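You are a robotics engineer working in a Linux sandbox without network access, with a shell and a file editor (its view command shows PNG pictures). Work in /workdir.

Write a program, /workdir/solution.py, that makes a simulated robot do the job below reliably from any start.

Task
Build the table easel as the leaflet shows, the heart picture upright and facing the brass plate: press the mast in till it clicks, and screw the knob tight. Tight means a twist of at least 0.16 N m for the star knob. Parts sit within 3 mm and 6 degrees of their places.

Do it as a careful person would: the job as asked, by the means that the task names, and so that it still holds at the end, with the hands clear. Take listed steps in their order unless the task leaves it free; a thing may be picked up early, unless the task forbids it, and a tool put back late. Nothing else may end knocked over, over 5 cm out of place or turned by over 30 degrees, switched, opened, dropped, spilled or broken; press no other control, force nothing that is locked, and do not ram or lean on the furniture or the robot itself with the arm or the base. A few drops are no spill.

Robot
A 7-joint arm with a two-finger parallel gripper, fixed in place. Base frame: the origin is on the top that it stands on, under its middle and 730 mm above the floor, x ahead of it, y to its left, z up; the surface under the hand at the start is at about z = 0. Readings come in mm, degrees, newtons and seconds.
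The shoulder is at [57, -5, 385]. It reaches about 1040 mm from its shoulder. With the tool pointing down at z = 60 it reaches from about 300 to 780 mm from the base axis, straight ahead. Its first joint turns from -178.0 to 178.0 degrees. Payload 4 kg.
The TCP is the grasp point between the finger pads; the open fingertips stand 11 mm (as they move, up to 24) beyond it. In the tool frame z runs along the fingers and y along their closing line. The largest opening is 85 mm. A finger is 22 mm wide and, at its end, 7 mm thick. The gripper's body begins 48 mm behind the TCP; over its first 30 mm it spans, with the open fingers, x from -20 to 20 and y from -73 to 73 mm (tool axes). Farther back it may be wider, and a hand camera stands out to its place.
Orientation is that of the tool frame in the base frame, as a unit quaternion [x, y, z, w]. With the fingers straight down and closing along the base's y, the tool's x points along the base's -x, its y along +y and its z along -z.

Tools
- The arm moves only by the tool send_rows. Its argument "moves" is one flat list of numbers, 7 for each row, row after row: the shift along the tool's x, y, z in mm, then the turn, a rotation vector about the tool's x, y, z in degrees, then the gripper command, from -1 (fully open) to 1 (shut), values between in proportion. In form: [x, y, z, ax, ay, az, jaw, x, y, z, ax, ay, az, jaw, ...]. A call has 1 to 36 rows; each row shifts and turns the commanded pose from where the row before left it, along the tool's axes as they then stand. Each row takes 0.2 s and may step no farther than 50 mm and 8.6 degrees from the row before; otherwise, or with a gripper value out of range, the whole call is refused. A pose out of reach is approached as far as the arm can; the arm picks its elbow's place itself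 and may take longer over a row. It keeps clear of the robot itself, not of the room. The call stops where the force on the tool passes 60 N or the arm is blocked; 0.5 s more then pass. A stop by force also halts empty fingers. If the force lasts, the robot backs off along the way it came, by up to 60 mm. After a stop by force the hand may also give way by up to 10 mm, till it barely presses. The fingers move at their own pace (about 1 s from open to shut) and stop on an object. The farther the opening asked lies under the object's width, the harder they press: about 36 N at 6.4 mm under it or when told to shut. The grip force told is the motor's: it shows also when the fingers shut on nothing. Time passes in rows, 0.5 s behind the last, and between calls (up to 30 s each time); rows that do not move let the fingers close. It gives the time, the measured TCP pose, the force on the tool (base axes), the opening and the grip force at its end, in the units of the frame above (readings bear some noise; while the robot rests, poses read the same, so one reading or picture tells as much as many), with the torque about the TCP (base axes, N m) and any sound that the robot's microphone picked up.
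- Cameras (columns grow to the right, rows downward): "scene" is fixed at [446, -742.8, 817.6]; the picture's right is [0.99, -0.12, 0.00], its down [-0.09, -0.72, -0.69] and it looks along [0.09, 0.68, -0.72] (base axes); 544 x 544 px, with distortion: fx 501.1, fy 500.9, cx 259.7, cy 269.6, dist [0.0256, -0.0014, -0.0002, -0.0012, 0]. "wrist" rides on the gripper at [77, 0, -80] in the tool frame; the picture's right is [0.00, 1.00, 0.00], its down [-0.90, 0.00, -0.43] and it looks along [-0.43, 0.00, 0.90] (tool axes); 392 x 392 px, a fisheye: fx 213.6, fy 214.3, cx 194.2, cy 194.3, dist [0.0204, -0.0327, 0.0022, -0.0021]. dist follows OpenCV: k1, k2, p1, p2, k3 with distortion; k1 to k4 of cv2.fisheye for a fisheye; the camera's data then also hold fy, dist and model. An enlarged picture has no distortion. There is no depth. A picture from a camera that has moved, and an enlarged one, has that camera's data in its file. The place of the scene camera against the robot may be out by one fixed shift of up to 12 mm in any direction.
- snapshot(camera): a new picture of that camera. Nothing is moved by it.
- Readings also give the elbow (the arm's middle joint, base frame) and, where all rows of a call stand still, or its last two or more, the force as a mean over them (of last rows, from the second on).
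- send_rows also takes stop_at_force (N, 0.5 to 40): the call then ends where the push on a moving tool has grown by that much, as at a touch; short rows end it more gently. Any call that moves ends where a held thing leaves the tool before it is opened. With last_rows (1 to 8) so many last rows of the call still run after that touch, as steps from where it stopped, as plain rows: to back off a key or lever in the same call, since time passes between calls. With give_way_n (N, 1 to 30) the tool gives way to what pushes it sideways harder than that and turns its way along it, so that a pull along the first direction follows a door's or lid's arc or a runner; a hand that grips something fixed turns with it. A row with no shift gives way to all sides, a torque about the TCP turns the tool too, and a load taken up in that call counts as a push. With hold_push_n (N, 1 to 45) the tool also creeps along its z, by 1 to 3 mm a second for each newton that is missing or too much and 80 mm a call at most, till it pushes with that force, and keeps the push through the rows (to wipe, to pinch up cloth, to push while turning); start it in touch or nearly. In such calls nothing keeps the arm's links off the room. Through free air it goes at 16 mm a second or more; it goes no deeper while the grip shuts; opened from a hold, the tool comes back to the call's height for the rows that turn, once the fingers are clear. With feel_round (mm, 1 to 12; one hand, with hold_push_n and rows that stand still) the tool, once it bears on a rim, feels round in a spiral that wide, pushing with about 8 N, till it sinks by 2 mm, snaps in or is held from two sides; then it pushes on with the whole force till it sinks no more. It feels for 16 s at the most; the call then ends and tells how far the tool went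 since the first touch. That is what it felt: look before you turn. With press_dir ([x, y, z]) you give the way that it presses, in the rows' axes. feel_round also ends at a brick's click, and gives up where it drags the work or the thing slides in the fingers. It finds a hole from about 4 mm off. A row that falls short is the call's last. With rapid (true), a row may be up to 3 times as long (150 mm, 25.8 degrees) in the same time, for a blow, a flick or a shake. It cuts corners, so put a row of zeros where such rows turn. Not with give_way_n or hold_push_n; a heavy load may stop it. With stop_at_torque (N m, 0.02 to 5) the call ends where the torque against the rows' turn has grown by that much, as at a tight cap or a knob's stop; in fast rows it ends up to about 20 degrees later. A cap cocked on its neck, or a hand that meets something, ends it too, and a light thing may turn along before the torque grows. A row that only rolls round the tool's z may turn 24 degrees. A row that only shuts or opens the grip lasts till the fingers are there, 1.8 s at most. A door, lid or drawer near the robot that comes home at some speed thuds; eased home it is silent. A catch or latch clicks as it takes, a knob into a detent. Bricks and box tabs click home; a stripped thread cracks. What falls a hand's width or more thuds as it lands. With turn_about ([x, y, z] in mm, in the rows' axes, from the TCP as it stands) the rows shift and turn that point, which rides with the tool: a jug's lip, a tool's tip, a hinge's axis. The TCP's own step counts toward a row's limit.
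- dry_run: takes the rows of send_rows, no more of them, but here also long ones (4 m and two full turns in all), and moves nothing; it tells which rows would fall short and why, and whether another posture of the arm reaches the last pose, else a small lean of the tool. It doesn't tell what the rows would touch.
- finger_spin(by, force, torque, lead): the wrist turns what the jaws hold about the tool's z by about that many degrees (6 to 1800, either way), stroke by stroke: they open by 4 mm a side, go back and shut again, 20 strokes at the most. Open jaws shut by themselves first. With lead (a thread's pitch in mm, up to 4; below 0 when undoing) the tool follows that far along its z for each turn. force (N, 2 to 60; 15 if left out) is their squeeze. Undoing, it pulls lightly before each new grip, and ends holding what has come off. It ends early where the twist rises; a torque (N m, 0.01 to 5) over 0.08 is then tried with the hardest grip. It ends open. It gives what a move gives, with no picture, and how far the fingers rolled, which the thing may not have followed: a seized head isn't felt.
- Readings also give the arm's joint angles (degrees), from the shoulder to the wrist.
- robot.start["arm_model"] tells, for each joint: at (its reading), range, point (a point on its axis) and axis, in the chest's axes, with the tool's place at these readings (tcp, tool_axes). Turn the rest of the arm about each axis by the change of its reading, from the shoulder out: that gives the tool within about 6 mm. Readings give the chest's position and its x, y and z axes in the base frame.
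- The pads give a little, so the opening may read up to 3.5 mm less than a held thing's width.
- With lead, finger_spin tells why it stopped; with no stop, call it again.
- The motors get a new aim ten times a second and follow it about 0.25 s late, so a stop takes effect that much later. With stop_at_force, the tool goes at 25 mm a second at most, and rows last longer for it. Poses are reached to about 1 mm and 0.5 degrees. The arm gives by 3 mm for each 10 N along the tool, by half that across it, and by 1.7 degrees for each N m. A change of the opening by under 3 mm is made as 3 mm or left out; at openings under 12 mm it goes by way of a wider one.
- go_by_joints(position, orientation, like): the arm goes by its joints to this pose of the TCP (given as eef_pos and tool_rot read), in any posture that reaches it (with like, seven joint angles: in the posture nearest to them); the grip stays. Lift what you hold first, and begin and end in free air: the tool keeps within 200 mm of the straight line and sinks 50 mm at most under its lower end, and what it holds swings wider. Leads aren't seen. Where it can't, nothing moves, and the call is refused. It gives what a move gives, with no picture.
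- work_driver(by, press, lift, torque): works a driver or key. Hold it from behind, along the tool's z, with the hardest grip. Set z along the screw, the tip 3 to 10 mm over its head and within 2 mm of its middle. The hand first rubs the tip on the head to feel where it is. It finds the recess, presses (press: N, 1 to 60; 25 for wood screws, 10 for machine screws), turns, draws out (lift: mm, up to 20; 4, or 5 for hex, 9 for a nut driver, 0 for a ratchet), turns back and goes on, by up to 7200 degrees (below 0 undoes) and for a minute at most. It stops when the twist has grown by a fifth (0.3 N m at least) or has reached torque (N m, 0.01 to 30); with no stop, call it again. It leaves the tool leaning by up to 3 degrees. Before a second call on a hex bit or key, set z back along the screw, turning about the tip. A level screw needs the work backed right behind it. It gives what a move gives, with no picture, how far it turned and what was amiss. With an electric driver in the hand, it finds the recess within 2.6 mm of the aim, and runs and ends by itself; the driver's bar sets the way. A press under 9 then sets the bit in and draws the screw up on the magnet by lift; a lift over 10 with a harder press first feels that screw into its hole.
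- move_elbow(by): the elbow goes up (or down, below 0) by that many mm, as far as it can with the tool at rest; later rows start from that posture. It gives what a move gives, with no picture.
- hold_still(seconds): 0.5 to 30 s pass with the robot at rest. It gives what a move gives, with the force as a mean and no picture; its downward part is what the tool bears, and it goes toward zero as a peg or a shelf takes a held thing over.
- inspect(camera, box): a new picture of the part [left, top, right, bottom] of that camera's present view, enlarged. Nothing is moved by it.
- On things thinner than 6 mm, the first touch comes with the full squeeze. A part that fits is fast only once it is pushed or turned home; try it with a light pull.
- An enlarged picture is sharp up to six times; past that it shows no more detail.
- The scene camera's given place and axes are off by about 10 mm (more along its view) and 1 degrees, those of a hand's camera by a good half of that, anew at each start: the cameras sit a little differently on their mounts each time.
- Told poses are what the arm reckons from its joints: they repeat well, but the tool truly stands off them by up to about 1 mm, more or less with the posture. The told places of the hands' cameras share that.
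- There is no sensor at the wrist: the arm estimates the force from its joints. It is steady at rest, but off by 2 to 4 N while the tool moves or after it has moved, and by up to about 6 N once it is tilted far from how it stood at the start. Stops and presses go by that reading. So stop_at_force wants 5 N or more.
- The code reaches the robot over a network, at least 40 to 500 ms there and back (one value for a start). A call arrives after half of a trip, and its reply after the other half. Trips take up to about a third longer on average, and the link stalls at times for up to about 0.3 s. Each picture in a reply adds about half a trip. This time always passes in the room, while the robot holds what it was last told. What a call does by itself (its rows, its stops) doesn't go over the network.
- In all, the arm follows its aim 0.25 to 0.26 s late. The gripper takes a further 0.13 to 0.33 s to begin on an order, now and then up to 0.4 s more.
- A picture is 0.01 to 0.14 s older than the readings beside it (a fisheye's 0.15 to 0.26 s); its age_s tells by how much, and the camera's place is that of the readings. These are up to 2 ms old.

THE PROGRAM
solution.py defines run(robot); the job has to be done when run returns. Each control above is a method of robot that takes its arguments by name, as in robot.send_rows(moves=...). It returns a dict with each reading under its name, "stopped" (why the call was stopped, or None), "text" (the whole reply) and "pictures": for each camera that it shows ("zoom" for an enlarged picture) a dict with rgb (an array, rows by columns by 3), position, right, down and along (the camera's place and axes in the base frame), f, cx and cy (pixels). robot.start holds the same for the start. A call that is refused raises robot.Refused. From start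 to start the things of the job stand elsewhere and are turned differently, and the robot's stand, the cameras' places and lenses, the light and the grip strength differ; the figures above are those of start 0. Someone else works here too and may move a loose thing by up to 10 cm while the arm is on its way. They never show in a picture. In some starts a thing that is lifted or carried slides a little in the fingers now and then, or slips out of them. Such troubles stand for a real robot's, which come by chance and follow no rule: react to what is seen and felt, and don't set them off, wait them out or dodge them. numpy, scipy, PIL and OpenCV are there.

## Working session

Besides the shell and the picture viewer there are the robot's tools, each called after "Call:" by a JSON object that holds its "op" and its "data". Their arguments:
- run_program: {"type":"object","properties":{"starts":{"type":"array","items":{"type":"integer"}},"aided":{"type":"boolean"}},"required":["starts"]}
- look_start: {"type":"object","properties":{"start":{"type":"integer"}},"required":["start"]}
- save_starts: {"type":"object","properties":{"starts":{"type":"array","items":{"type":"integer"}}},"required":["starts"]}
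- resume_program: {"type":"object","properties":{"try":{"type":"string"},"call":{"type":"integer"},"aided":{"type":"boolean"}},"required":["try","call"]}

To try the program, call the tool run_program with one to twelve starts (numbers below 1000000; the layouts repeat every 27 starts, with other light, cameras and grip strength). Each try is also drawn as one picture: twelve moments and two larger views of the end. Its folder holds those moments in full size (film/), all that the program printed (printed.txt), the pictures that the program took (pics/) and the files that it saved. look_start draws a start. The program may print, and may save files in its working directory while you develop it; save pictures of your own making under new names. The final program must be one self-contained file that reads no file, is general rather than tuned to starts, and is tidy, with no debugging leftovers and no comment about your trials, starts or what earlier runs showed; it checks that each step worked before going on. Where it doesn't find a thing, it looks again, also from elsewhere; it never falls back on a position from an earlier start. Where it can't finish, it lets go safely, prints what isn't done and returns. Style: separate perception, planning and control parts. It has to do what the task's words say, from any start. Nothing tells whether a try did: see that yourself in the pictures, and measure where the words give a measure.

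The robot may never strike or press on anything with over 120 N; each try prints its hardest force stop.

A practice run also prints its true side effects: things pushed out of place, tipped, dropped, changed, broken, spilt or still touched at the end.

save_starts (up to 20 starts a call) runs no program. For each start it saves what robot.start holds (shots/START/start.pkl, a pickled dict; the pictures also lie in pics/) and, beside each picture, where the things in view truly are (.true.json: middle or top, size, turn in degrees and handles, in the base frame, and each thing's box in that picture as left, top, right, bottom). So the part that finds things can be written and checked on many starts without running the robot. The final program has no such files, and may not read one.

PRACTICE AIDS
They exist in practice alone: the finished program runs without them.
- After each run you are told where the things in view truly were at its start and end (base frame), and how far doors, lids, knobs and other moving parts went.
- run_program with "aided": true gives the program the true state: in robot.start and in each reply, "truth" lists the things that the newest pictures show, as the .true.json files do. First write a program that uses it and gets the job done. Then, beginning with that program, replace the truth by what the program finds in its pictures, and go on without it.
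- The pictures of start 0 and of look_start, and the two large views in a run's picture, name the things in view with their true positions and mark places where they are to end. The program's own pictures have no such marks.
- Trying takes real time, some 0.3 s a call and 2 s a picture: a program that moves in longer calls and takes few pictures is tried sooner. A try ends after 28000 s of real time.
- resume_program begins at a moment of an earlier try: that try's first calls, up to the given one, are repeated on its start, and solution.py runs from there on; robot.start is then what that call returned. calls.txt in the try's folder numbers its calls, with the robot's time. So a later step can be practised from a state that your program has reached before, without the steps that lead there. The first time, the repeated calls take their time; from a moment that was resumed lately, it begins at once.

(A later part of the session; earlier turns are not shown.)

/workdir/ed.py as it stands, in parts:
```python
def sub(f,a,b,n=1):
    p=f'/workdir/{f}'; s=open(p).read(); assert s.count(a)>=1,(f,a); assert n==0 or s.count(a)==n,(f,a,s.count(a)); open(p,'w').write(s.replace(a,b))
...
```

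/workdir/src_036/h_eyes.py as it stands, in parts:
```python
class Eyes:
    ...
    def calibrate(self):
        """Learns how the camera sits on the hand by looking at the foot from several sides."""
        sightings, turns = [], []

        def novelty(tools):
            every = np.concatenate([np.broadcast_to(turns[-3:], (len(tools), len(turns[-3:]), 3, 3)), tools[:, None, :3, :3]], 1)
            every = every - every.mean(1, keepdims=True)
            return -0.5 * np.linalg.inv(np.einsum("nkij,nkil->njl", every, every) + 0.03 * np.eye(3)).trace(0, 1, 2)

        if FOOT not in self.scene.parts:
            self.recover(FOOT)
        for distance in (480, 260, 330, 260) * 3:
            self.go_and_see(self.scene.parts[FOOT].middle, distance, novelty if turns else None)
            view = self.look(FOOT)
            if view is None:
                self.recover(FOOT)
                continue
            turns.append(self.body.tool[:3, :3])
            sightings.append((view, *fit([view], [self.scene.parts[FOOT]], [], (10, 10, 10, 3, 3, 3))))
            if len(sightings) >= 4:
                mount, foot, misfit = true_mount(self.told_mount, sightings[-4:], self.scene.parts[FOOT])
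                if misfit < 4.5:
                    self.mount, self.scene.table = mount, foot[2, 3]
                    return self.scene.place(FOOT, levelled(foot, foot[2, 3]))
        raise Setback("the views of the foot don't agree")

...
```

```bash
cd /workdir && python3 - <<'E'
from ed import *
sub('src/h_eyes.py','if misfit < 4.5:','if misfit < 1.8 + len(sightings) / 4:')
E
python3 build.py && awk 'length>120' solution.py | wc -l; awk 'length>130' solution.py | wc -l; sed -n 1,129p src/b_shapes.py; cat src/f_sliding.py
```

```text
2285 lines
56
3


# ======================================================================================
# The things: each in its own frame, with z up from its underside and its front to -y.
# A box is (x0, x1, y0, y1, z0, z1).
# ======================================================================================

def loop(corners):
    corners = np.array(corners, float)
    return list(np.stack([corners, np.roll(corners, -1, 0)], 1))


def outline(x0, x1, y0, y1, z):
    return loop([(x0, y0, z), (x1, y0, z), (x1, y1, z), (x0, y1, z)])


def ring(radius, z, sides=8, lobes=0.0):
    return loop([heading(a) * (radius - lobes * np.cos(np.radians(6 * a))) + z * Z
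                 for a in np.arange(sides) * 360 / sides])


def wires(box):
    low, high = outline(*box[:5]), outline(*box[:4], box[5])
    return low + high + [np.array([a[0], b[0]]) for a, b in zip(low, high)]


def mouth(x0, x1, y0, y1, z, bevel):
    """The two rims of a bevelled hole; a bevel below 0 is that of a hole in an underside."""
    b = abs(bevel)
    return outline(x0 - b, x1 + b, y0 - b, y1 + b, z) + outline(x0, x1, y0, y1, z - bevel)


def carve(box, *holes):
    """Boxes that fill what the holes leave of a box."""
    pieces = [box]
    for hole in holes:
        whole, pieces = pieces, []
        for rest in map(list, whole):
            if any(rest[k] >= hole[k + 1] or rest[k + 1] <= hole[k] for k in (0, 2, 4)):
                pieces.append(rest)
                continue
            for k in (0, 2, 4):
                pieces += [rest[:k] + [a, b] + rest[k + 2:]
                           for a, b in ((rest[k], hole[k]), (hole[k + 1], rest[k + 1])) if a < b]
                rest[k:k + 2] = max(rest[k], hole[k]), min(rest[k + 1], hole[k + 1])
    return pieces


def skin(box, spacing, faces_only=False):
    """Points all over a box."""
    low, high = np.array(box[::2], float), np.array(box[1::2], float)
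    ticks = [np.r_[0, (np.arange(n) + 0.5) / n, 1] for n in np.ceil((high - low) / spacing)]
    grid = np.stack(np.meshgrid(*ticks), -1).reshape(-1, 3)
    sides = np.isin(grid, (0, 1)).sum(1)
    return low + (high - low) * grid[sides == 1 if faces_only else sides >= 1]


def behind(boxes, eye, points):
    """Which of the points the boxes hide from the eye."""
    ray = (points - eye)[:, None] + 1e-9
    a, b = (boxes[:, ::2] + 0.3 - eye) / ray, (boxes[:, 1::2] - 0.3 - eye) / ray
    enter, leave = np.minimum(a, b).max(2), np.maximum(a, b).min(2)
    return ((0 < enter) & (enter < 1) & (enter < leave)).any(1)


def along(edges, spacing):
    """Evenly spread points on edges, with the directions and the indices of their edges."""
    spans = edges[:, 1] - edges[:, 0]
    lengths = np.linalg.norm(spans, axis=1)
    ends = np.cumsum(lengths / spacing)
    at = np.arange(0.5, ends[-1])
    k = np.searchsorted(ends, at)
    return edges[k, 1] - spans[k] * ((ends[k] - at) / (lengths / spacing)[k])[:, None], unit(spans[k]), k


class Shape:
    """A rigid form: the boxes that it fills, its edges, and its colours as (material, box) pairs.

    It looks the same at so many turns about its z axis.
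    """

    def __init__(self, name, boxes, edges=(), paint=(), turns=1):
        self.turns = turns
        self.name, self.boxes, self.edges, self.paint = name, np.array(boxes, float), list(edges), list(paint)
        self.low, self.high = self.boxes[:, ::2].min(0), self.boxes[:, 1::2].max(0)
        self.middle, self.radius = (self.low + self.high) / 2, np.linalg.norm(self.high - self.low) / 2
        self.corners = np.array(list(itertools.product(*zip(self.low, self.high))))

    def joined(self, other, offset=(0, 0, 0)):
        """This shape with another one fixed to it."""
        sides = np.repeat(offset, 2)
        return Shape(self.name, [*self.boxes, *(other.boxes + sides)], self.edges + [e + offset for e in other.edges],
                     self.paint + [(material, box + sides) for material, box in other.paint], self.turns)

    def hides(self, eye, points):
        return behind(self.boxes, eye, points)

    def points(self):
        return np.unique(np.vstack([skin(box, 12) for box in self.boxes]).round(), axis=0)

    def focus(self):
        """The middle of the edges."""
        ends = np.vstack(self.edges)
        return (ends.min(0) + ends.max(0)) / 2

    def marks(self):
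        """A sparse likeness: points on edges, their directions, coloured spots and their materials."""
        edges = np.array(self.edges)
        points, directions, _ = along(edges, np.linalg.norm(edges[:, 1] - edges[:, 0], axis=1).sum() / 140)
        spots, materials = [], []
        for material in dict.fromkeys(m for m, _ in self.paint):
            some = np.vstack([skin(box, self.radius / 6, True) for m, box in self.paint if m == material])
            some = some[np.any([~behind(self.boxes, self.middle + 2000 * d, some) for d in (X, -X, Y, -Y, Z, -Z)], 0)]
            spots += list(np.random.default_rng(0).permutation(some)[:30])
            materials += [list(MATERIALS).index(material)] * (len(spots) - len(materials))
        return points, directions, np.array(spots), np.array(materials)

    def sight(self):
        """Which marks show well, by the elevation and the azimuth of the eye in steps of 10 degrees."""
        points = np.vstack([self.marks[0], self.marks[2]])
        eyes = [[turn(Z, a)[:3, :3] @ turn(Y, -e)[:3, 0] for a in range(-175, 180, 10)] for e in range(-85, 90, 10)]
        table = np.array([[~self.hides(self.focus + 9 * self.radius * e, points) for e in row] for row in eyes])
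        return minimum_filter(table, (3, 3, 1), mode=("nearest", "wrap", "nearest"))




# A move of the fingertips: the tool's path from above, the opening, the part's pose afterwards, and whether it is a drag.
Move = collections.namedtuple("Move", "path opening after drags")


class Sliding:
    """Plans how to free a part that the fingers can't get round: two fingertips press on it and drag it.

    A slide is a shift in x and y and a turn about the part's middle, counted from where the part lies.
    """

    CELL, CELLS = 2, 700

    def __init__(self, scene, shape):
        self.scene, self.shape, self.part, self.handling = scene, shape, scene.parts[shape], Handling(scene, shape)
        self.middle = self.part.middle
        spokes = apply(self.part.pose, shape.marks[0]) - self.middle
        self.spokes = spokes - 2.5 * unit(spokes * (1, 1, 0))
        self.relief = np.full((self.CELLS, self.CELLS), scene.table, np.float32)
        blocks = [apply(thing.pose, skin(box, 9999)) for thing in scene.things(shape) for box in thing.shape.boxes]
        for points in sorted(blocks, key=lambda points: points[:, 2].max()):
            cells = (points - self.middle)[:, :2] / self.CELL + self.CELLS / 2
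            cv2.fillConvexPoly(self.relief, cv2.convexHull(cells.round().astype(np.int32)), points[:, 2].max())

    def under(self, chart, slides):
        """What a chart of the table holds under the part's edges after each of the slides."""
        places = (self.spokes[:, :2] @ (1, 1j)) * np.exp(1j * np.radians(slides[..., 2:])) + slides[..., :2] @ [[1], [1j]]
        rows, columns = (np.clip(v / self.CELL + self.CELLS / 2 + 0.5, 0, self.CELLS - 1) for v in (places.imag, places.real))
        return chart[rows.astype(int), columns.astype(int)]

    def free(self, start, ends):
        """Which of the straight ways from one slide to others neither meet anything nor leave the table."""
        heights = self.under(self.relief, np.linspace(start, ends, 31)[1:])
        inside = self.scene.inside(self.middle + np.r_[[0 * X], ends] * (1, 1, 0))
        return ((heights < self.middle[2] + self.spokes[:, 2] + 4).all((0, 2)) & (np.diff(heights.max(2), axis=0) < 1).all(0)
                & (inside[1:] > min(inside[0], 0) - 15))

    def motion(self, slide):
        return shift(*self.middle[:2] + slide[:2]) @ turn(Z, slide[2]) @ shift(*-self.middle[:2])

    def landed(self, slide):
        """The part's pose after a slide, flat on the ground."""
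        rest, at = resting(self.shape, nearest_rest(self.part)), self.motion(slide) @ self.part.pose
        site = apply(at, self.shape.middle)
        return levelled(shift(*site) @ pose((at @ inverse(rest))[:3, :3]), self.scene.ground(site[None])[0]) @ rest

    def feasible(self, paths, openings):
        """The first of some paths of the fingertips, as tool poses, that is in reach and free, with its opening; or None."""
        spare = self.scene.arm.reach(paths[:, [0, 1, paths.shape[1] // 2, -1]] @ shift(z=-fingertip(50)))[1]
        for opening, path in itertools.product(openings, paths[spare > 4]):
            path = path @ shift(z=-fingertip(opening))
            swept = [between(a, b, np.linspace(0, 1, int(gap(a, b)[0] / 10) + 2)) for a, b in zip(path, path[1:])]
            if self.scene.room(apply(np.concatenate(swept), hand_shape(opening).points), self.shape) > 1.8:
                return path, opening
        return None

    def drag(self, start, end):
        """The move that drags the part from one slide to another, or None."""
        axes, size = self.part.pose[:3, :3].T, self.shape.high - self.shape.low
        top = self.middle + Z * np.min(size / 2 / (np.abs(axes[:, 2]) + 1e-9))
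        spans = np.where(np.abs(axes[:, 2]) < np.abs(axes[:, 2]).min() + 0.1, size, 0)
        holds = [shift(*top) @ turn(across, lean) @ frame(np.cross(across, np.cross(across, Z)), side * across)
                 @ shift(11 * side * np.sign(lean)) for lean in (0, 15, -15, 30, -30)
                 for across in axes[spans > 0.9 * spans.max()] for side in (1, -1)]
        motions = np.array([shift(z=50) @ self.motion(start), *map(self.motion, np.linspace(start, end, 7))])
        found = self.feasible(motions @ np.array(holds)[:, None], (int(np.clip(0.6 * spans.max() - 7, 12, 70)), 24))
        return found and Move(*found, self.landed(end), True)

    def can_take(self, at):
        return next(self.handling.takings(at, self.handling.grasps, at), None) is not None

    def next_move(self):
        """A drag to where there is room for the fingers, or None."""
        room = cv2.distanceTransform(np.uint8(self.relief < self.scene.table + 12), cv2.DIST_L2, 5) * self.CELL
        slides = grid_of_slides(150, 25, (0, 40, -40, 80, -80))
        slides = slides[self.free(0 * X, slides) & (effort(slides) > 30)]
        reach = np.linalg.norm((self.middle + slides - self.scene.arm.shoulder)[:, :2], axis=1)
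        costs = effort(slides) - 6 * np.minimum(self.under(room, slides).min(1), 45) + np.abs(reach - 480)
        moves = list(itertools.islice(filter(None, (self.drag(0 * X, slides[k]) for (k,) in cheapest(costs, 60))), 5))
        return next((move for move in moves if self.handling.grasp(move.after, move.path[-1])), next(iter(moves), None))


def grid_of_slides(reach, step, turns):
    ticks = np.arange(-reach, reach + 1, step, float)
    return np.array(list(itertools.product(ticks, ticks, turns)))


def effort(slides):
    return np.linalg.norm(slides[..., :2], axis=-1) + 0.8 * np.abs(slides[..., 2])


class Righting(Sliding):
    """Plans how to stand up the picture, which is too wide for the fingers when it lies: it is tipped up against the foot."""

    GAP, SQUEEZE = 10, 8
    THICK, SIDE = (PICTURE.high - PICTURE.low)[1:]

    def berths(self):
        """Slides that lay the picture along a side of the foot, each with the way to the foot and its drawback."""
        foot = self.scene.parts[FOOT].pose
        for way in foot[:3, 0], -foot[:3, 0], foot[:3, 1], -foot[:3, 1]:
            across = np.cross(Z, way)
            depth, width = np.abs(np.array([way, across]) @ foot[:3, :2]) @ FOOT.high[:2]
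            offsets = np.clip((self.middle - foot[:3, 3]) @ across + np.arange(-180, 181, 30), 10 - width, width - 10)
            for offset, quarters in itertools.product(np.unique(offsets), (0, 1, -1, 2)):
                place = foot[:3, 3] - (depth + self.SIDE / 2 + 4) * way + offset * across - self.middle
                yaw = (azimuth(-way) - azimuth(self.part.pose[:3, 2]) + 90 * quarters + 180) % 360 - 180
                yield np.r_[place[:2], yaw], way, 50 * abs(quarters) + abs(offset) / 2

    def tipping(self, slide, way, length):
        """The move that pushes the picture on from a berth and tips it up, on an arc that keeps it pressed; or None."""
        flat, across = self.landed(slide), np.cross(Z, way)
        stop = apply(flat, PICTURE.middle) + (self.SIDE / 2 + 4) * way
        stop[2] = self.scene.ground(stop[None] - 8 * way)[0]
        behind_it = [stop - (self.SIDE + d) * way + side * across for d in (0, length + self.GAP + 24) for side in (-45, 45)]
        tilts = np.radians(np.linspace(0, 90, 25))
        ahead = np.interp(tilts, (0, 0.8, 1.6), (2, self.SQUEEZE, -1)) - self.THICK / 2 * np.sin(tilts) - self.SIDE * np.cos(tilts)
        up = (self.SIDE - 2.5) * np.sin(tilts) + self.THICK / 2 * np.cos(tilts)
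        arc = stop + np.outer(ahead, way) + np.outer(np.maximum(up, self.scene.ground(np.array(behind_it)).max() + 3 - stop[2]), Z)
        first = arc[0] - (length + self.GAP + 2) * way
        tips = pose(position=np.array([first + 50 * Z, first, *arc, arc[-1] + 50 * Z]))
        found = self.feasible(np.array([tips @ turn(across, lean) @ frame(-Z, side * across) @ shift(side * 11)
                                        for lean in (0, 12, -12) for side in (1, -1)]), (70, 24))
        after = shift(*arc[-1] - (self.SIDE / 2 - 2.5) * Z) @ turn(across, 90) @ pose(flat[:3, :3]) @ shift(*-PICTURE.middle)
        return Move(*found, after, False) if found and self.can_take(after) else None

    def next_move(self):
        """The tipping if the picture is at a berth, else the first of one or two drags to a berth; or None."""
        berths, ways, drawbacks = map(np.array, zip(*self.berths()))
        level = self.middle[2] < self.scene.table + self.THICK + 2
        for k in np.flatnonzero(level & (effort(berths) < 20)):
            move = self.tipping(berths[k], ways[k], berths[k, :2] @ ways[k, :2] + 4 + abs(berths[k, 2]))
            if move:
                return move
        stops = grid_of_slides(240, 40, (0, 30, -30))
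        stops = np.r_[[0 * X], stops[self.free(0 * X, stops) & (effort(stops) > 0)]]
        usable = np.flatnonzero((self.under(self.relief, berths).max(1) < self.scene.table + 12) & (effort(berths) >= 20))
        costs = np.array([np.where(self.free(stop, berths[usable]), effort(berths[usable] - stop), np.inf) for stop in stops])
        costs += drawbacks[usable] + (effort(stops) + 80 * stops.any(1))[:, None]
        tips = functools.cache(lambda k: self.tipping(berths[k], ways[k], 8))
        first_leg = functools.cache(lambda i: self.drag(0 * X, stops[i]))
        for i, j in cheapest(costs, 1500):
            if tips(usable[j]) and (not i or first_leg(i)):
                last_leg = self.drag(stops[i], berths[usable[j]])
                if last_leg:
                    return first_leg(i) if i else last_leg
        return super().next_move()


def lies_flat(picture):
    return abs(picture.pose[2, 1]) > 0.7
```

```bash
cd /workdir && wc -l src/*.py solution.py && cat build.py && cat ed.py && awk 'length>120 {print FILENAME": "FNR": "length}' src/*.py | wc -l
```

```text
   119 src/a_base.py
   321 src/b_shapes.py
   413 src/c_vision.py
    92 src/d_arm.py
   151 src/e_scene.py
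   243 src/f_grasps.py
   152 src/f_sliding.py
   150 src/g_body.py
   339 src/h_eyes.py
   305 src/i_job.py
  2285 solution.py
  4570 total
import glob,sys
s=''.join(open(f).read() for f in sorted(glob.glob('/workdir/src/[a-y]_*.py')))
for f in sys.argv[1:]: s+='\n\n'+open(f).read()
open('/workdir/solution.py','w').write(s); compile(s,'s','exec'); print(len(s.splitlines()),'lines')
def sub(f,a,b,n=1):
    p=f'/workdir/{f}'; s=open(p).read(); assert s.count(a)>=1,(f,a); assert n==0 or s.count(a)==n,(f,a,s.count(a)); open(p,'w').write(s.replace(a,b))
def subdef(f,start,end,b):
    p=f'/workdir/{f}'; s=open(p).read(); assert s.count(start)==1,(f,start,s.count(start)); i=s.index(start); j=s.index(end,i+len(start)) if end else len(s); open(p,'w').write(s[:i]+b+s[j:])
56
```

```bash
cd /workdir && cat src/a_base.py src/b_shapes.py
```

```text
"""Builds the table easel: mast, ledge, heart picture, top holder and star knob, in this order.

Lengths are in mm and angles in degrees; poses are 4 x 4 matrices in the base frame.
"""
import collections
import contextlib
import functools
import itertools

import cv2
import numpy as np
from scipy.ndimage import minimum_filter
from scipy.optimize import least_squares
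from scipy.spatial import ConvexHull
from scipy.spatial.transform import Rotation

# ======================================================================================
# Geometry
# ======================================================================================

X, Y, Z = np.eye(3)


def unit(v):
    v = np.asarray(v, float)
    return v / np.maximum(np.linalg.norm(v, axis=-1, keepdims=True), 1e-12)


def pose(rotation=np.eye(3), position=(0, 0, 0)):
    rotation, position = np.asarray(rotation, float), np.asarray(position, float)
    out = np.zeros(np.broadcast_shapes(rotation.shape[:-2], position.shape[:-1]) + (4, 4))
    out[..., :3, :3], out[..., :3, 3], out[..., 3, 3] = rotation, position, 1
    return out


def shift(x=0.0, y=0.0, z=0.0):
    return pose(position=(x, y, z))


def turn(axis, degrees):
    vectors = np.multiply.outer(np.asarray(degrees, float), axis)
    return pose(Rotation.from_rotvec(vectors, degrees=True).as_matrix())


def from_vector(v):
    """The pose for a shift and a rotation vector."""
    v = np.asarray(v, float)
    return pose(Rotation.from_rotvec(v[..., 3:], degrees=True).as_matrix(), v[..., :3])


def to_vector(t):
    return np.concatenate([t[..., :3, 3], Rotation.from_matrix(t[..., :3, :3]).as_rotvec(degrees=True)], -1)


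def inverse(t):
    back = np.swapaxes(t[..., :3, :3], -1, -2)
    return pose(back, -(back @ t[..., :3, 3:])[..., 0])


def apply(t, points):
    """Carries points by one pose, or by each of a stack of poses."""
    points = np.asarray(points, float)
    if points.ndim == 1:
        return t[..., :3, :3] @ points + t[..., :3, 3]
    return points @ np.swapaxes(t[..., :3, :3], -1, -2) + t[..., None, :3, 3]


def gap(a, b):
    """The distance and the angle between two poses."""
    v = to_vector(inverse(a) @ b)
    return np.linalg.norm(v[..., :3], axis=-1), np.linalg.norm(v[..., 3:], axis=-1)


def angle(a, b):
    return np.degrees(np.arccos(np.clip(np.sum(unit(a) * unit(b), -1), -1, 1)))


def nearest(points, others):
    """How far each of the points is from the nearest of the others."""
    return np.linalg.norm(points[:, None] - others, axis=2).min(1, initial=np.inf)


def heading(degrees):
    return np.array([np.cos(np.radians(degrees)), np.sin(np.radians(degrees)), 0.0])


def azimuth(v):
    return np.degrees(np.arctan2(v[..., 1], v[..., 0]))


def frame(z, y, origin=(0, 0, 0)):
    """The pose with this z axis and, as nearly as can be, this y axis."""
    z = unit(z)
    x = unit(np.cross(y, z))
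    return pose(np.stack([x, np.cross(z, x), z], -1), origin)


def levelled(t, height):
    """The pose without its tilt, and at this height."""
    return shift(*t[:2, 3], height) @ turn(Z, azimuth(t[:3, 0]))


def between(a, b, parts):
    """Poses on the straight way from a to b."""
    parts = np.asarray(parts, float)[:, None]
    return a @ from_vector(parts * to_vector(inverse(a) @ b))


def glide(a, b, long_way=False):
    """Poses in small steps from a to b, turning about the vertical the short way or the long way round."""
    *_, z, w = Rotation.from_matrix((b @ inverse(a))[:3, :3]).as_quat()
    yaw = (np.degrees(2 * np.arctan2(z, w)) + 180) % 360 - 180
    yaw -= np.copysign(360, yaw) * long_way
    unturned = pose((turn(Z, -yaw) @ b)[:3, :3], b[:3, 3])
    distance, tilt = gap(a, unturned)
    count = np.ceil(max(distance / 25, np.hypot(yaw, tilt) / 6) - 1e-6)
    parts = np.arange(1, count + 1) / max(count, 1)
    straight = between(a, unturned, parts)
    return pose((turn(Z, yaw * parts) @ straight)[:, :3, :3], straight[:, :3, 3])


# ======================================================================================
# The things: each in its own frame, with z up from its underside and its front to -y.
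# A box is (x0, x1, y0, y1, z0, z1).
# ======================================================================================

def loop(corners):
    corners = np.array(corners, float)
    return list(np.stack([corners, np.roll(corners, -1, 0)], 1))


def outline(x0, x1, y0, y1, z):
    return loop([(x0, y0, z), (x1, y0, z), (x1, y1, z), (x0, y1, z)])


def ring(radius, z, sides=8, lobes=0.0):
    return loop([heading(a) * (radius - lobes * np.cos(np.radians(6 * a))) + z * Z
                 for a in np.arange(sides) * 360 / sides])


def wires(box):
    low, high = outline(*box[:5]), outline(*box[:4], box[5])
    return low + high + [np.array([a[0], b[0]]) for a, b in zip(low, high)]


def mouth(x0, x1, y0, y1, z, bevel):
    """The two rims of a bevelled hole; a bevel below 0 is that of a hole in an underside."""
    b = abs(bevel)
    return outline(x0 - b, x1 + b, y0 - b, y1 + b, z) + outline(x0, x1, y0, y1, z - bevel)


def carve(box, *holes):
    """Boxes that fill what the holes leave of a box."""
    pieces = [box]
    for hole in holes:
        whole, pieces = pieces, []
        for rest in map(list, whole):
            if any(rest[k] >= hole[k + 1] or rest[k + 1] <= hole[k] for k in (0, 2, 4)):
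                pieces.append(rest)
                continue
            for k in (0, 2, 4):
                pieces += [rest[:k] + [a, b] + rest[k + 2:]
                           for a, b in ((rest[k], hole[k]), (hole[k + 1], rest[k + 1])) if a < b]
                rest[k:k + 2] = max(rest[k], hole[k]), min(rest[k + 1], hole[k + 1])
    return pieces


def skin(box, spacing, faces_only=False):
    """Points all over a box."""
    low, high = np.array(box[::2], float), np.array(box[1::2], float)
    ticks = [np.r_[0, (np.arange(n) + 0.5) / n, 1] for n in np.ceil((high - low) / spacing)]
    grid = np.stack(np.meshgrid(*ticks), -1).reshape(-1, 3)
    sides = np.isin(grid, (0, 1)).sum(1)
    return low + (high - low) * grid[sides == 1 if faces_only else sides >= 1]


def behind(boxes, eye, points):
    """Which of the points the boxes hide from the eye."""
    ray = (points - eye)[:, None] + 1e-9
    a, b = (boxes[:, ::2] + 0.3 - eye) / ray, (boxes[:, 1::2] - 0.3 - eye) / ray
    enter, leave = np.minimum(a, b).max(2), np.maximum(a, b).min(2)
    return ((0 < enter) & (enter < 1) & (enter < leave)).any(1)


def along(edges, spacing):
    """Evenly spread points on edges, with the directions and the indices of their edges."""
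    spans = edges[:, 1] - edges[:, 0]
    lengths = np.linalg.norm(spans, axis=1)
    ends = np.cumsum(lengths / spacing)
    at = np.arange(0.5, ends[-1])
    k = np.searchsorted(ends, at)
    return edges[k, 1] - spans[k] * ((ends[k] - at) / (lengths / spacing)[k])[:, None], unit(spans[k]), k


class Shape:
    """A rigid form: the boxes that it fills, its edges, and its colours as (material, box) pairs.

    It looks the same at so many turns about its z axis.
    """

    def __init__(self, name, boxes, edges=(), paint=(), turns=1):
        self.turns = turns
        self.name, self.boxes, self.edges, self.paint = name, np.array(boxes, float), list(edges), list(paint)
        self.low, self.high = self.boxes[:, ::2].min(0), self.boxes[:, 1::2].max(0)
        self.middle, self.radius = (self.low + self.high) / 2, np.linalg.norm(self.high - self.low) / 2
        self.corners = np.array(list(itertools.product(*zip(self.low, self.high))))

    def joined(self, other, offset=(0, 0, 0)):
        """This shape with another one fixed to it."""
        sides = np.repeat(offset, 2)
        return Shape(self.name, [*self.boxes, *(other.boxes + sides)], self.edges + [e + offset for e in other.edges],
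                     self.paint + [(material, box + sides) for material, box in other.paint], self.turns)

    def hides(self, eye, points):
        return behind(self.boxes, eye, points)

    def points(self):
        return np.unique(np.vstack([skin(box, 12) for box in self.boxes]).round(), axis=0)

    def focus(self):
        """The middle of the edges."""
        ends = np.vstack(self.edges)
        return (ends.min(0) + ends.max(0)) / 2

    def marks(self):
        """A sparse likeness: points on edges, their directions, coloured spots and their materials."""
        edges = np.array(self.edges)
        points, directions, _ = along(edges, np.linalg.norm(edges[:, 1] - edges[:, 0], axis=1).sum() / 140)
        spots, materials = [], []
        for material in dict.fromkeys(m for m, _ in self.paint):
            some = np.vstack([skin(box, self.radius / 6, True) for m, box in self.paint if m == material])
            some = some[np.any([~behind(self.boxes, self.middle + 2000 * d, some) for d in (X, -X, Y, -Y, Z, -Z)], 0)]
            spots += list(np.random.default_rng(0).permutation(some)[:30])
            materials += [list(MATERIALS).index(material)] * (len(spots) - len(materials))
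        return points, directions, np.array(spots), np.array(materials)

    def sight(self):
        """Which marks show well, by the elevation and the azimuth of the eye in steps of 10 degrees."""
        points = np.vstack([self.marks[0], self.marks[2]])
        eyes = [[turn(Z, a)[:3, :3] @ turn(Y, -e)[:3, 0] for a in range(-175, 180, 10)] for e in range(-85, 90, 10)]
        table = np.array([[~self.hides(self.focus + 9 * self.radius * e, points) for e in row] for row in eyes])
        return minimum_filter(table, (3, 3, 1), mode=("nearest", "wrap", "nearest"))


class Thing:
    """A shape at a pose."""

    def __init__(self, shape, at):
        self.shape, self.pose = shape, at

    @property
    def middle(self):
        return apply(self.pose, self.shape.middle)

    @property
    def corners(self):
        return apply(self.pose, self.shape.corners)

    def hides(self, eye, points):
        back = inverse(self.pose)
        return self.shape.hides(apply(back, eye), apply(back, points))

    def distance(self, points):
        """How far the nearest of the points is from the thing, if that is under 50 mm."""
        points = points[np.linalg.norm(points - self.middle, axis=1) < self.shape.radius + 50]
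        local, boxes = apply(inverse(self.pose), points)[:, None], self.shape.boxes
        out = np.maximum(boxes[:, ::2] - local, local - boxes[:, 1::2])
        return (np.linalg.norm(np.maximum(out, 0), axis=2) + np.minimum(out.max(2), 0)).min(initial=50)


def block(name, material, box):
    return Shape(name, [box], wires(box), [(material, box)])


def foot_shape():
    slab, top, plate = (-89.6, 89.6, -59.6, 59.6, 0, 26), (-40, 40, -18, 40, 26, 52), (-30, 30, -50, -34, 25, 26.8)
    wood = carve(top, (-12.3, 12.3, 11.7, 28.3, 30, 52))
    edges = wires(slab) + wires(top) + outline(*plate[:4], 26.7) + mouth(-11.3, 11.3, 12.7, 27.3, 52, 1.5)
    paint = [("walnut", box) for box in wood] + [("granite", slab), ("yellow", plate)]
    return Shape("foot", [slab, plate] + wood, edges, paint)


def mast_shape():
    body = (-11, 11, -7, 7, 0, 162)
    edges = wires(body) + outline(*body[:5]) + outline(*body[:4], 162) + outline(-9, 9, -5, 5, 164) + ring(3.3, 172)
    paint = [("beech", (*body[:4], z - 1, z + 1)) for z in (3, 10, 60, 105, 150)]
    return Shape("mast", [body, (-9, 9, -5, 5, 161, 164), (-3, 3, -3, 3, 163, 172)], edges, paint, 2)


def ledge_shape():
    body = (-70, 70, -26.4, 26.4, 0, 18)
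    wood = carve(body, (-12.4, 12.4, 2.1, 18.9, 0, 18), (-60, 60, -21, -2.2, 12, 18))
    edges = (wires(body) + mouth(-11.4, 11.4, 3.1, 17.9, 18, 1.5) + mouth(-11.4, 11.4, 3.1, 17.9, 0, -1.5)
             + mouth(-59.2, 59.2, -20.1, -3.1, 18, 1.5) + outline(-59.2, 59.2, -20.1, -3.1, 12))
    return Shape("ledge", wood, edges, [("beech", box) for box in wood])


def picture_shape():
    """Seen edge-on, only its corners and the joints of its frame tell where it is, so these count thrice."""
    body = (-58.5, 58.5, -8, 8, 0, 117)
    corners = [(-58.5, 0), (58.5, 0), (58.5, 117), (-58.5, 117)]
    joints = [(-58.5, 9), (49.5, 0), (58.5, 108), (-49.5, 117)]
    edges = [np.array([(x, -8, z), (x, 8, z)]) for x, z in corners + joints] * 3
    for y in (-8, 8):
        edges += loop([(x, y, z) for x, z in corners])
        edges += loop([(-49.5, y, 9), (49.5, y, 9), (49.5, y, 108), (-49.5, y, 108)])
    paint = [("beech", box) for box in carve(body, (-49.5, 49.5, -8, 8, 9, 108))] + [("yellow", (-49, 49, 7, 8, 9, 108))]
    for row, keys in enumerate((".#.#.", "#####", "#####", ".###.", "..#..")):
        for column, key in enumerate(keys):
            x, z = 19.8 * (column - 2), 58.5 + 19.8 * (2 - row)
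            paint.append(("red" if key == "#" else "white", (x - 1, x + 1, -8, -7, z - 1, z + 1)))
    return Shape("picture", [body], edges, paint)


def holder_shape():
    wood = carve((-28, 28, -26.5, 26.5, 0, 18), (-12.6, 12.6, 1.9, 19.1, 0, 18), (-28, 28, -21, -2.2, 0, 6))
    side = [(-26.5, 18), (-26.5, 0), (-22.1, 0), (-20.1, 2), (-20.1, 6), (-3.1, 6), (-3.1, 2), (-1.1, 0),
            (26.5, 0), (26.5, 18)]
    edges = loop([(-28, *p) for p in side]) + loop([(28, *p) for p in side])
    edges += [np.array([(-28, *p), (28, *p)]) for p in side]
    edges += mouth(-11.4, 11.4, 3.1, 17.9, 18, 2) + mouth(-11.4, 11.4, 3.1, 17.9, 0, -2)
    return Shape("top holder", wood, edges, [("walnut", box) for box in wood])


class KnobShape(Shape):
    """The knob is rounded and glossy: its flanks show as edges at its outline only, and its upper rim on the far side."""

    NECK, RIM, LOBE, HUB = 8, 20, 16.25, 8.8

    def __init__(self):
        star = [(-x, x, -y, y, self.NECK, 21) for x, y in ((13.5, 8), (9, 11), (3, 15))]
        edges = ring(15.3, self.NECK, 24, 1.1) + ring(15.1, self.RIM, 24, 1.1) + ring(8.8, 0, 12) + ring(3.8, 0)
        edges += [self.LOBE * heading(a) + np.outer((self.NECK, self.RIM), Z) for a in range(30, 360, 60)]
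        edges += [self.HUB * heading(a) + np.outer((0, self.NECK), Z) for a in range(0, 360, 30)]
        hub, faces = (-6.5, 6.5, -6.5, 6.5, 0, 9), [(-10, 10, -10, 10, z, z + 0.2) for z in (self.NECK, 20.8)]
        paint = [("black", box) for box in faces + [hub]] + [("dark", (*box[:4], self.NECK + 2, self.RIM - 2)) for box in star]
        super().__init__("star knob", star + [hub], edges, paint, 6)

    def hides(self, eye, points):
        facing = np.sum(unit((eye - points)[:, :2]) * unit(points[:, :2]), 1)
        rim = np.isclose(points[:, 2], self.RIM) & (eye[2] > self.RIM)
        flank = np.isclose(np.linalg.norm(points[:, :2], axis=1)[:, None], (self.LOBE, self.HUB)).any(1)
        return super().hides(eye, points) | rim & (facing > 0) | flank & (np.abs(facing) > 0.55)


def leaflet_shape():
    """The card lies in the frame's xy plane; steps below it enclose its prop."""
    card = (-210, 210, 0, 305, -2, 0)
    prop = [(-209, 209, 0.6 * (d + 42), 305 - 1.2 * d, -d - 42, -d) for d in (1, 42, 83, 124)]
    edges = outline(*card[:4], 0) + [np.array([(x, 8, 0), (x, 268, 0)]) for x in (-101, 0, 101)]
    edges += [np.array([(-202, y, 0), (202, y, 0)]) for y in (137, 268)]
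    paper = [(0, 200, 272, 298), (-180, -150, 215, 260), (-85, -65, 185, 260), (105, 195, 95, 115), (-75, 90, 110, 128)]
    paint = [("white", (*patch, -0.2, 0)) for patch in paper] + [("dark", (112, 190, 38, 86, -0.2, 0))]
    return Shape("leaflet", [card] + prop, edges, paint)


@functools.lru_cache(None)
def hand_shape(opening):
    """The gripper with its cameras, in the tool's frame."""
    pad = opening / 2
    tip = fingertip(opening)
    finger = [(-11, 11, pad, pad + 7, tip - 38, tip), (-8.5, 8.5, pad + 6, pad + 14, tip - 40, tip - 4),
              (-15, 15, pad + 2, pad + 27, tip - 52, tip - 34), (-20, 20, 0.72 * pad + 1, pad + 32, -49, tip - 42)]
    body = [(-20, 20, -75, 75, -98, -48), (-32, 32, -42, 42, -107, -70), (-42, 42, -42, 42, -200, -106),
            (-57, -32, -18, 18, -125, -86), (62, 100, -15, 15, -121, -87), (34, 81, -48, 48, -173, -142)]
    return Shape("hand", finger + [(x0, x1, -y1, -y0, z0, z1) for x0, x1, y0, y1, z0, z1 in finger] + body)


CAMERA = np.array([77, 0, -80])


def fingertip(opening):
    """How far the fingers reach beyond the TCP; they swing on links 57 mm long."""
    return np.sqrt(57.15 ** 2 - (opening / 2 - 5.6) ** 2) - 33.15


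# The ranges of log(red / green), of log(green / blue) and of log(brightness / brightness of the picture).
MATERIALS = {
    "beech": ((0.15, 0.45), (0.30, 0.80), (-1.2, 1.0)),
    "walnut": ((0.20, 0.60), (0.10, 0.40), (-2.0, -0.3)),
    "granite": ((-0.08, 0.15), (-0.08, 0.15), (-1.2, 0.3)),
    "yellow": ((0.00, 0.45), (0.45, 3.00), (-1.2, 1.0)),
    "red": ((0.45, 3.00), (-0.30, 0.40), (-2.0, 0.3)),
    "white": ((-0.08, 0.15), (-0.08, 0.15), (-0.4, 1.5)),
    "black": ((-0.08, 0.15), (-0.12, 0.10), (-3.0, -0.6)),
    "dark": ((-0.08, 0.60), (-0.08, 0.80), (-3.0, -0.5)),
    "felt": ((-0.30, 0.00), (-0.05, 0.25), (-1.5, 0.3)),
}

FOOT, MAST, LEDGE, PICTURE, HOLDER, KNOB = (
    make() for make in (foot_shape, mast_shape, ledge_shape, picture_shape, holder_shape, KnobShape))
LEAFLET, LEAFLET_LEAN = leaflet_shape(), turn(X, 59)
MAT = Shape("mat", [(-125, 125, -120, 120, 0, 9)], outline(-125, 125, -120, 120, 9), [("felt", (-125, 125, -120, 120, 8, 9))], 2)
RACKS = {PICTURE: block("rails", "beech", (-40, 40, 8.9, 21, 0, 20)).joined(block("", "beech", (-40, 40, -21, -8.9, 0, 20))),
         MAST: block("stand", "beech", (-25, 25, -20, 20, 0, 24))}
RACK_SITES = {PICTURE: (-20, -80, 9), MAST: (30, -75, 9)}

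# The order of the leaflet: each part's seat in the foot's frame, the part that it goes on or in, and how far above
# its seat it first meets that (entry) and has passed the bevels (neck).
Step = collections.namedtuple("Step", "seat base entry neck")
STEPS = {MAST: Step(shift(0, 20, 30), FOOT, 22, 20.5),
         LEDGE: Step(shift(0, 9.5, 52), MAST, 150, 138.5),
         PICTURE: Step(shift(0, -2.1, 64), LEDGE, 6, 4.5),
         HOLDER: Step(shift(0, 9.5, 175), MAST, 27, 15),
         KNOB: Step(shift(0, 20, 201.5), MAST, 1, None)}


@functools.lru_cache(None)
def easel_shape(*parts):
    """The foot with these parts in their seats."""
    return easel_shape(*parts[:-1]).joined(parts[-1], STEPS[parts[-1]].seat[:3, 3]) if parts else FOOT


# The ways that a part can lie; the first is upright.
SIDES = [np.eye(4), turn(X, 90), turn(X, -90), turn(X, 180), turn(Y, 90), turn(Y, -90)]
RESTS = {FOOT: SIDES[:1], MAST: [SIDES[0], SIDES[1], SIDES[4]], LEDGE: SIDES, PICTURE: SIDES, HOLDER: SIDES,
         KNOB: [SIDES[0], SIDES[3]] + [turn(X, tilt) @ turn(Z, roll) for tilt in (90, 47) for roll in (0, 30)]}


def turned_about(pivot, axis, count):
    """So many turns about an axis through the pivot, both as they are and after a half turn about the other of y and z."""
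    return np.array([shift(*pivot) @ turn(Y + Z - axis, flip) @ turn(axis, roll) @ shift(*-np.array(pivot))
                     for flip in (0, 180) for roll in np.arange(count) * 360 / count])


# The ways that a part fills nearly the same space; the first is the right one.
LIKES = {MAST: turned_about((0, 0, 82), Z, 1), LEDGE: turned_about(LEDGE.middle, Z, 2),
         PICTURE: turned_about(PICTURE.middle, Y, 4), HOLDER: turned_about(HOLDER.middle, Z, 4)}

# What lies behind the table, in the frame of the leaflet's front edge.
WALL = Shape("wall", [(-1500, 1500, 390, 900, -700, 1500)])

# The robot's own plate, column and post.
POST = np.array([-65, 165])
PEDESTAL = Thing(Shape("pedestal", [(-125, 125, -150, 235, 0, 105), (5, 115, -55, 55, 0, 440),
                                    (POST[0] - 40, POST[0] + 40, POST[1] - 40, POST[1] + 40, 0, 1100)]), np.eye(4))
```

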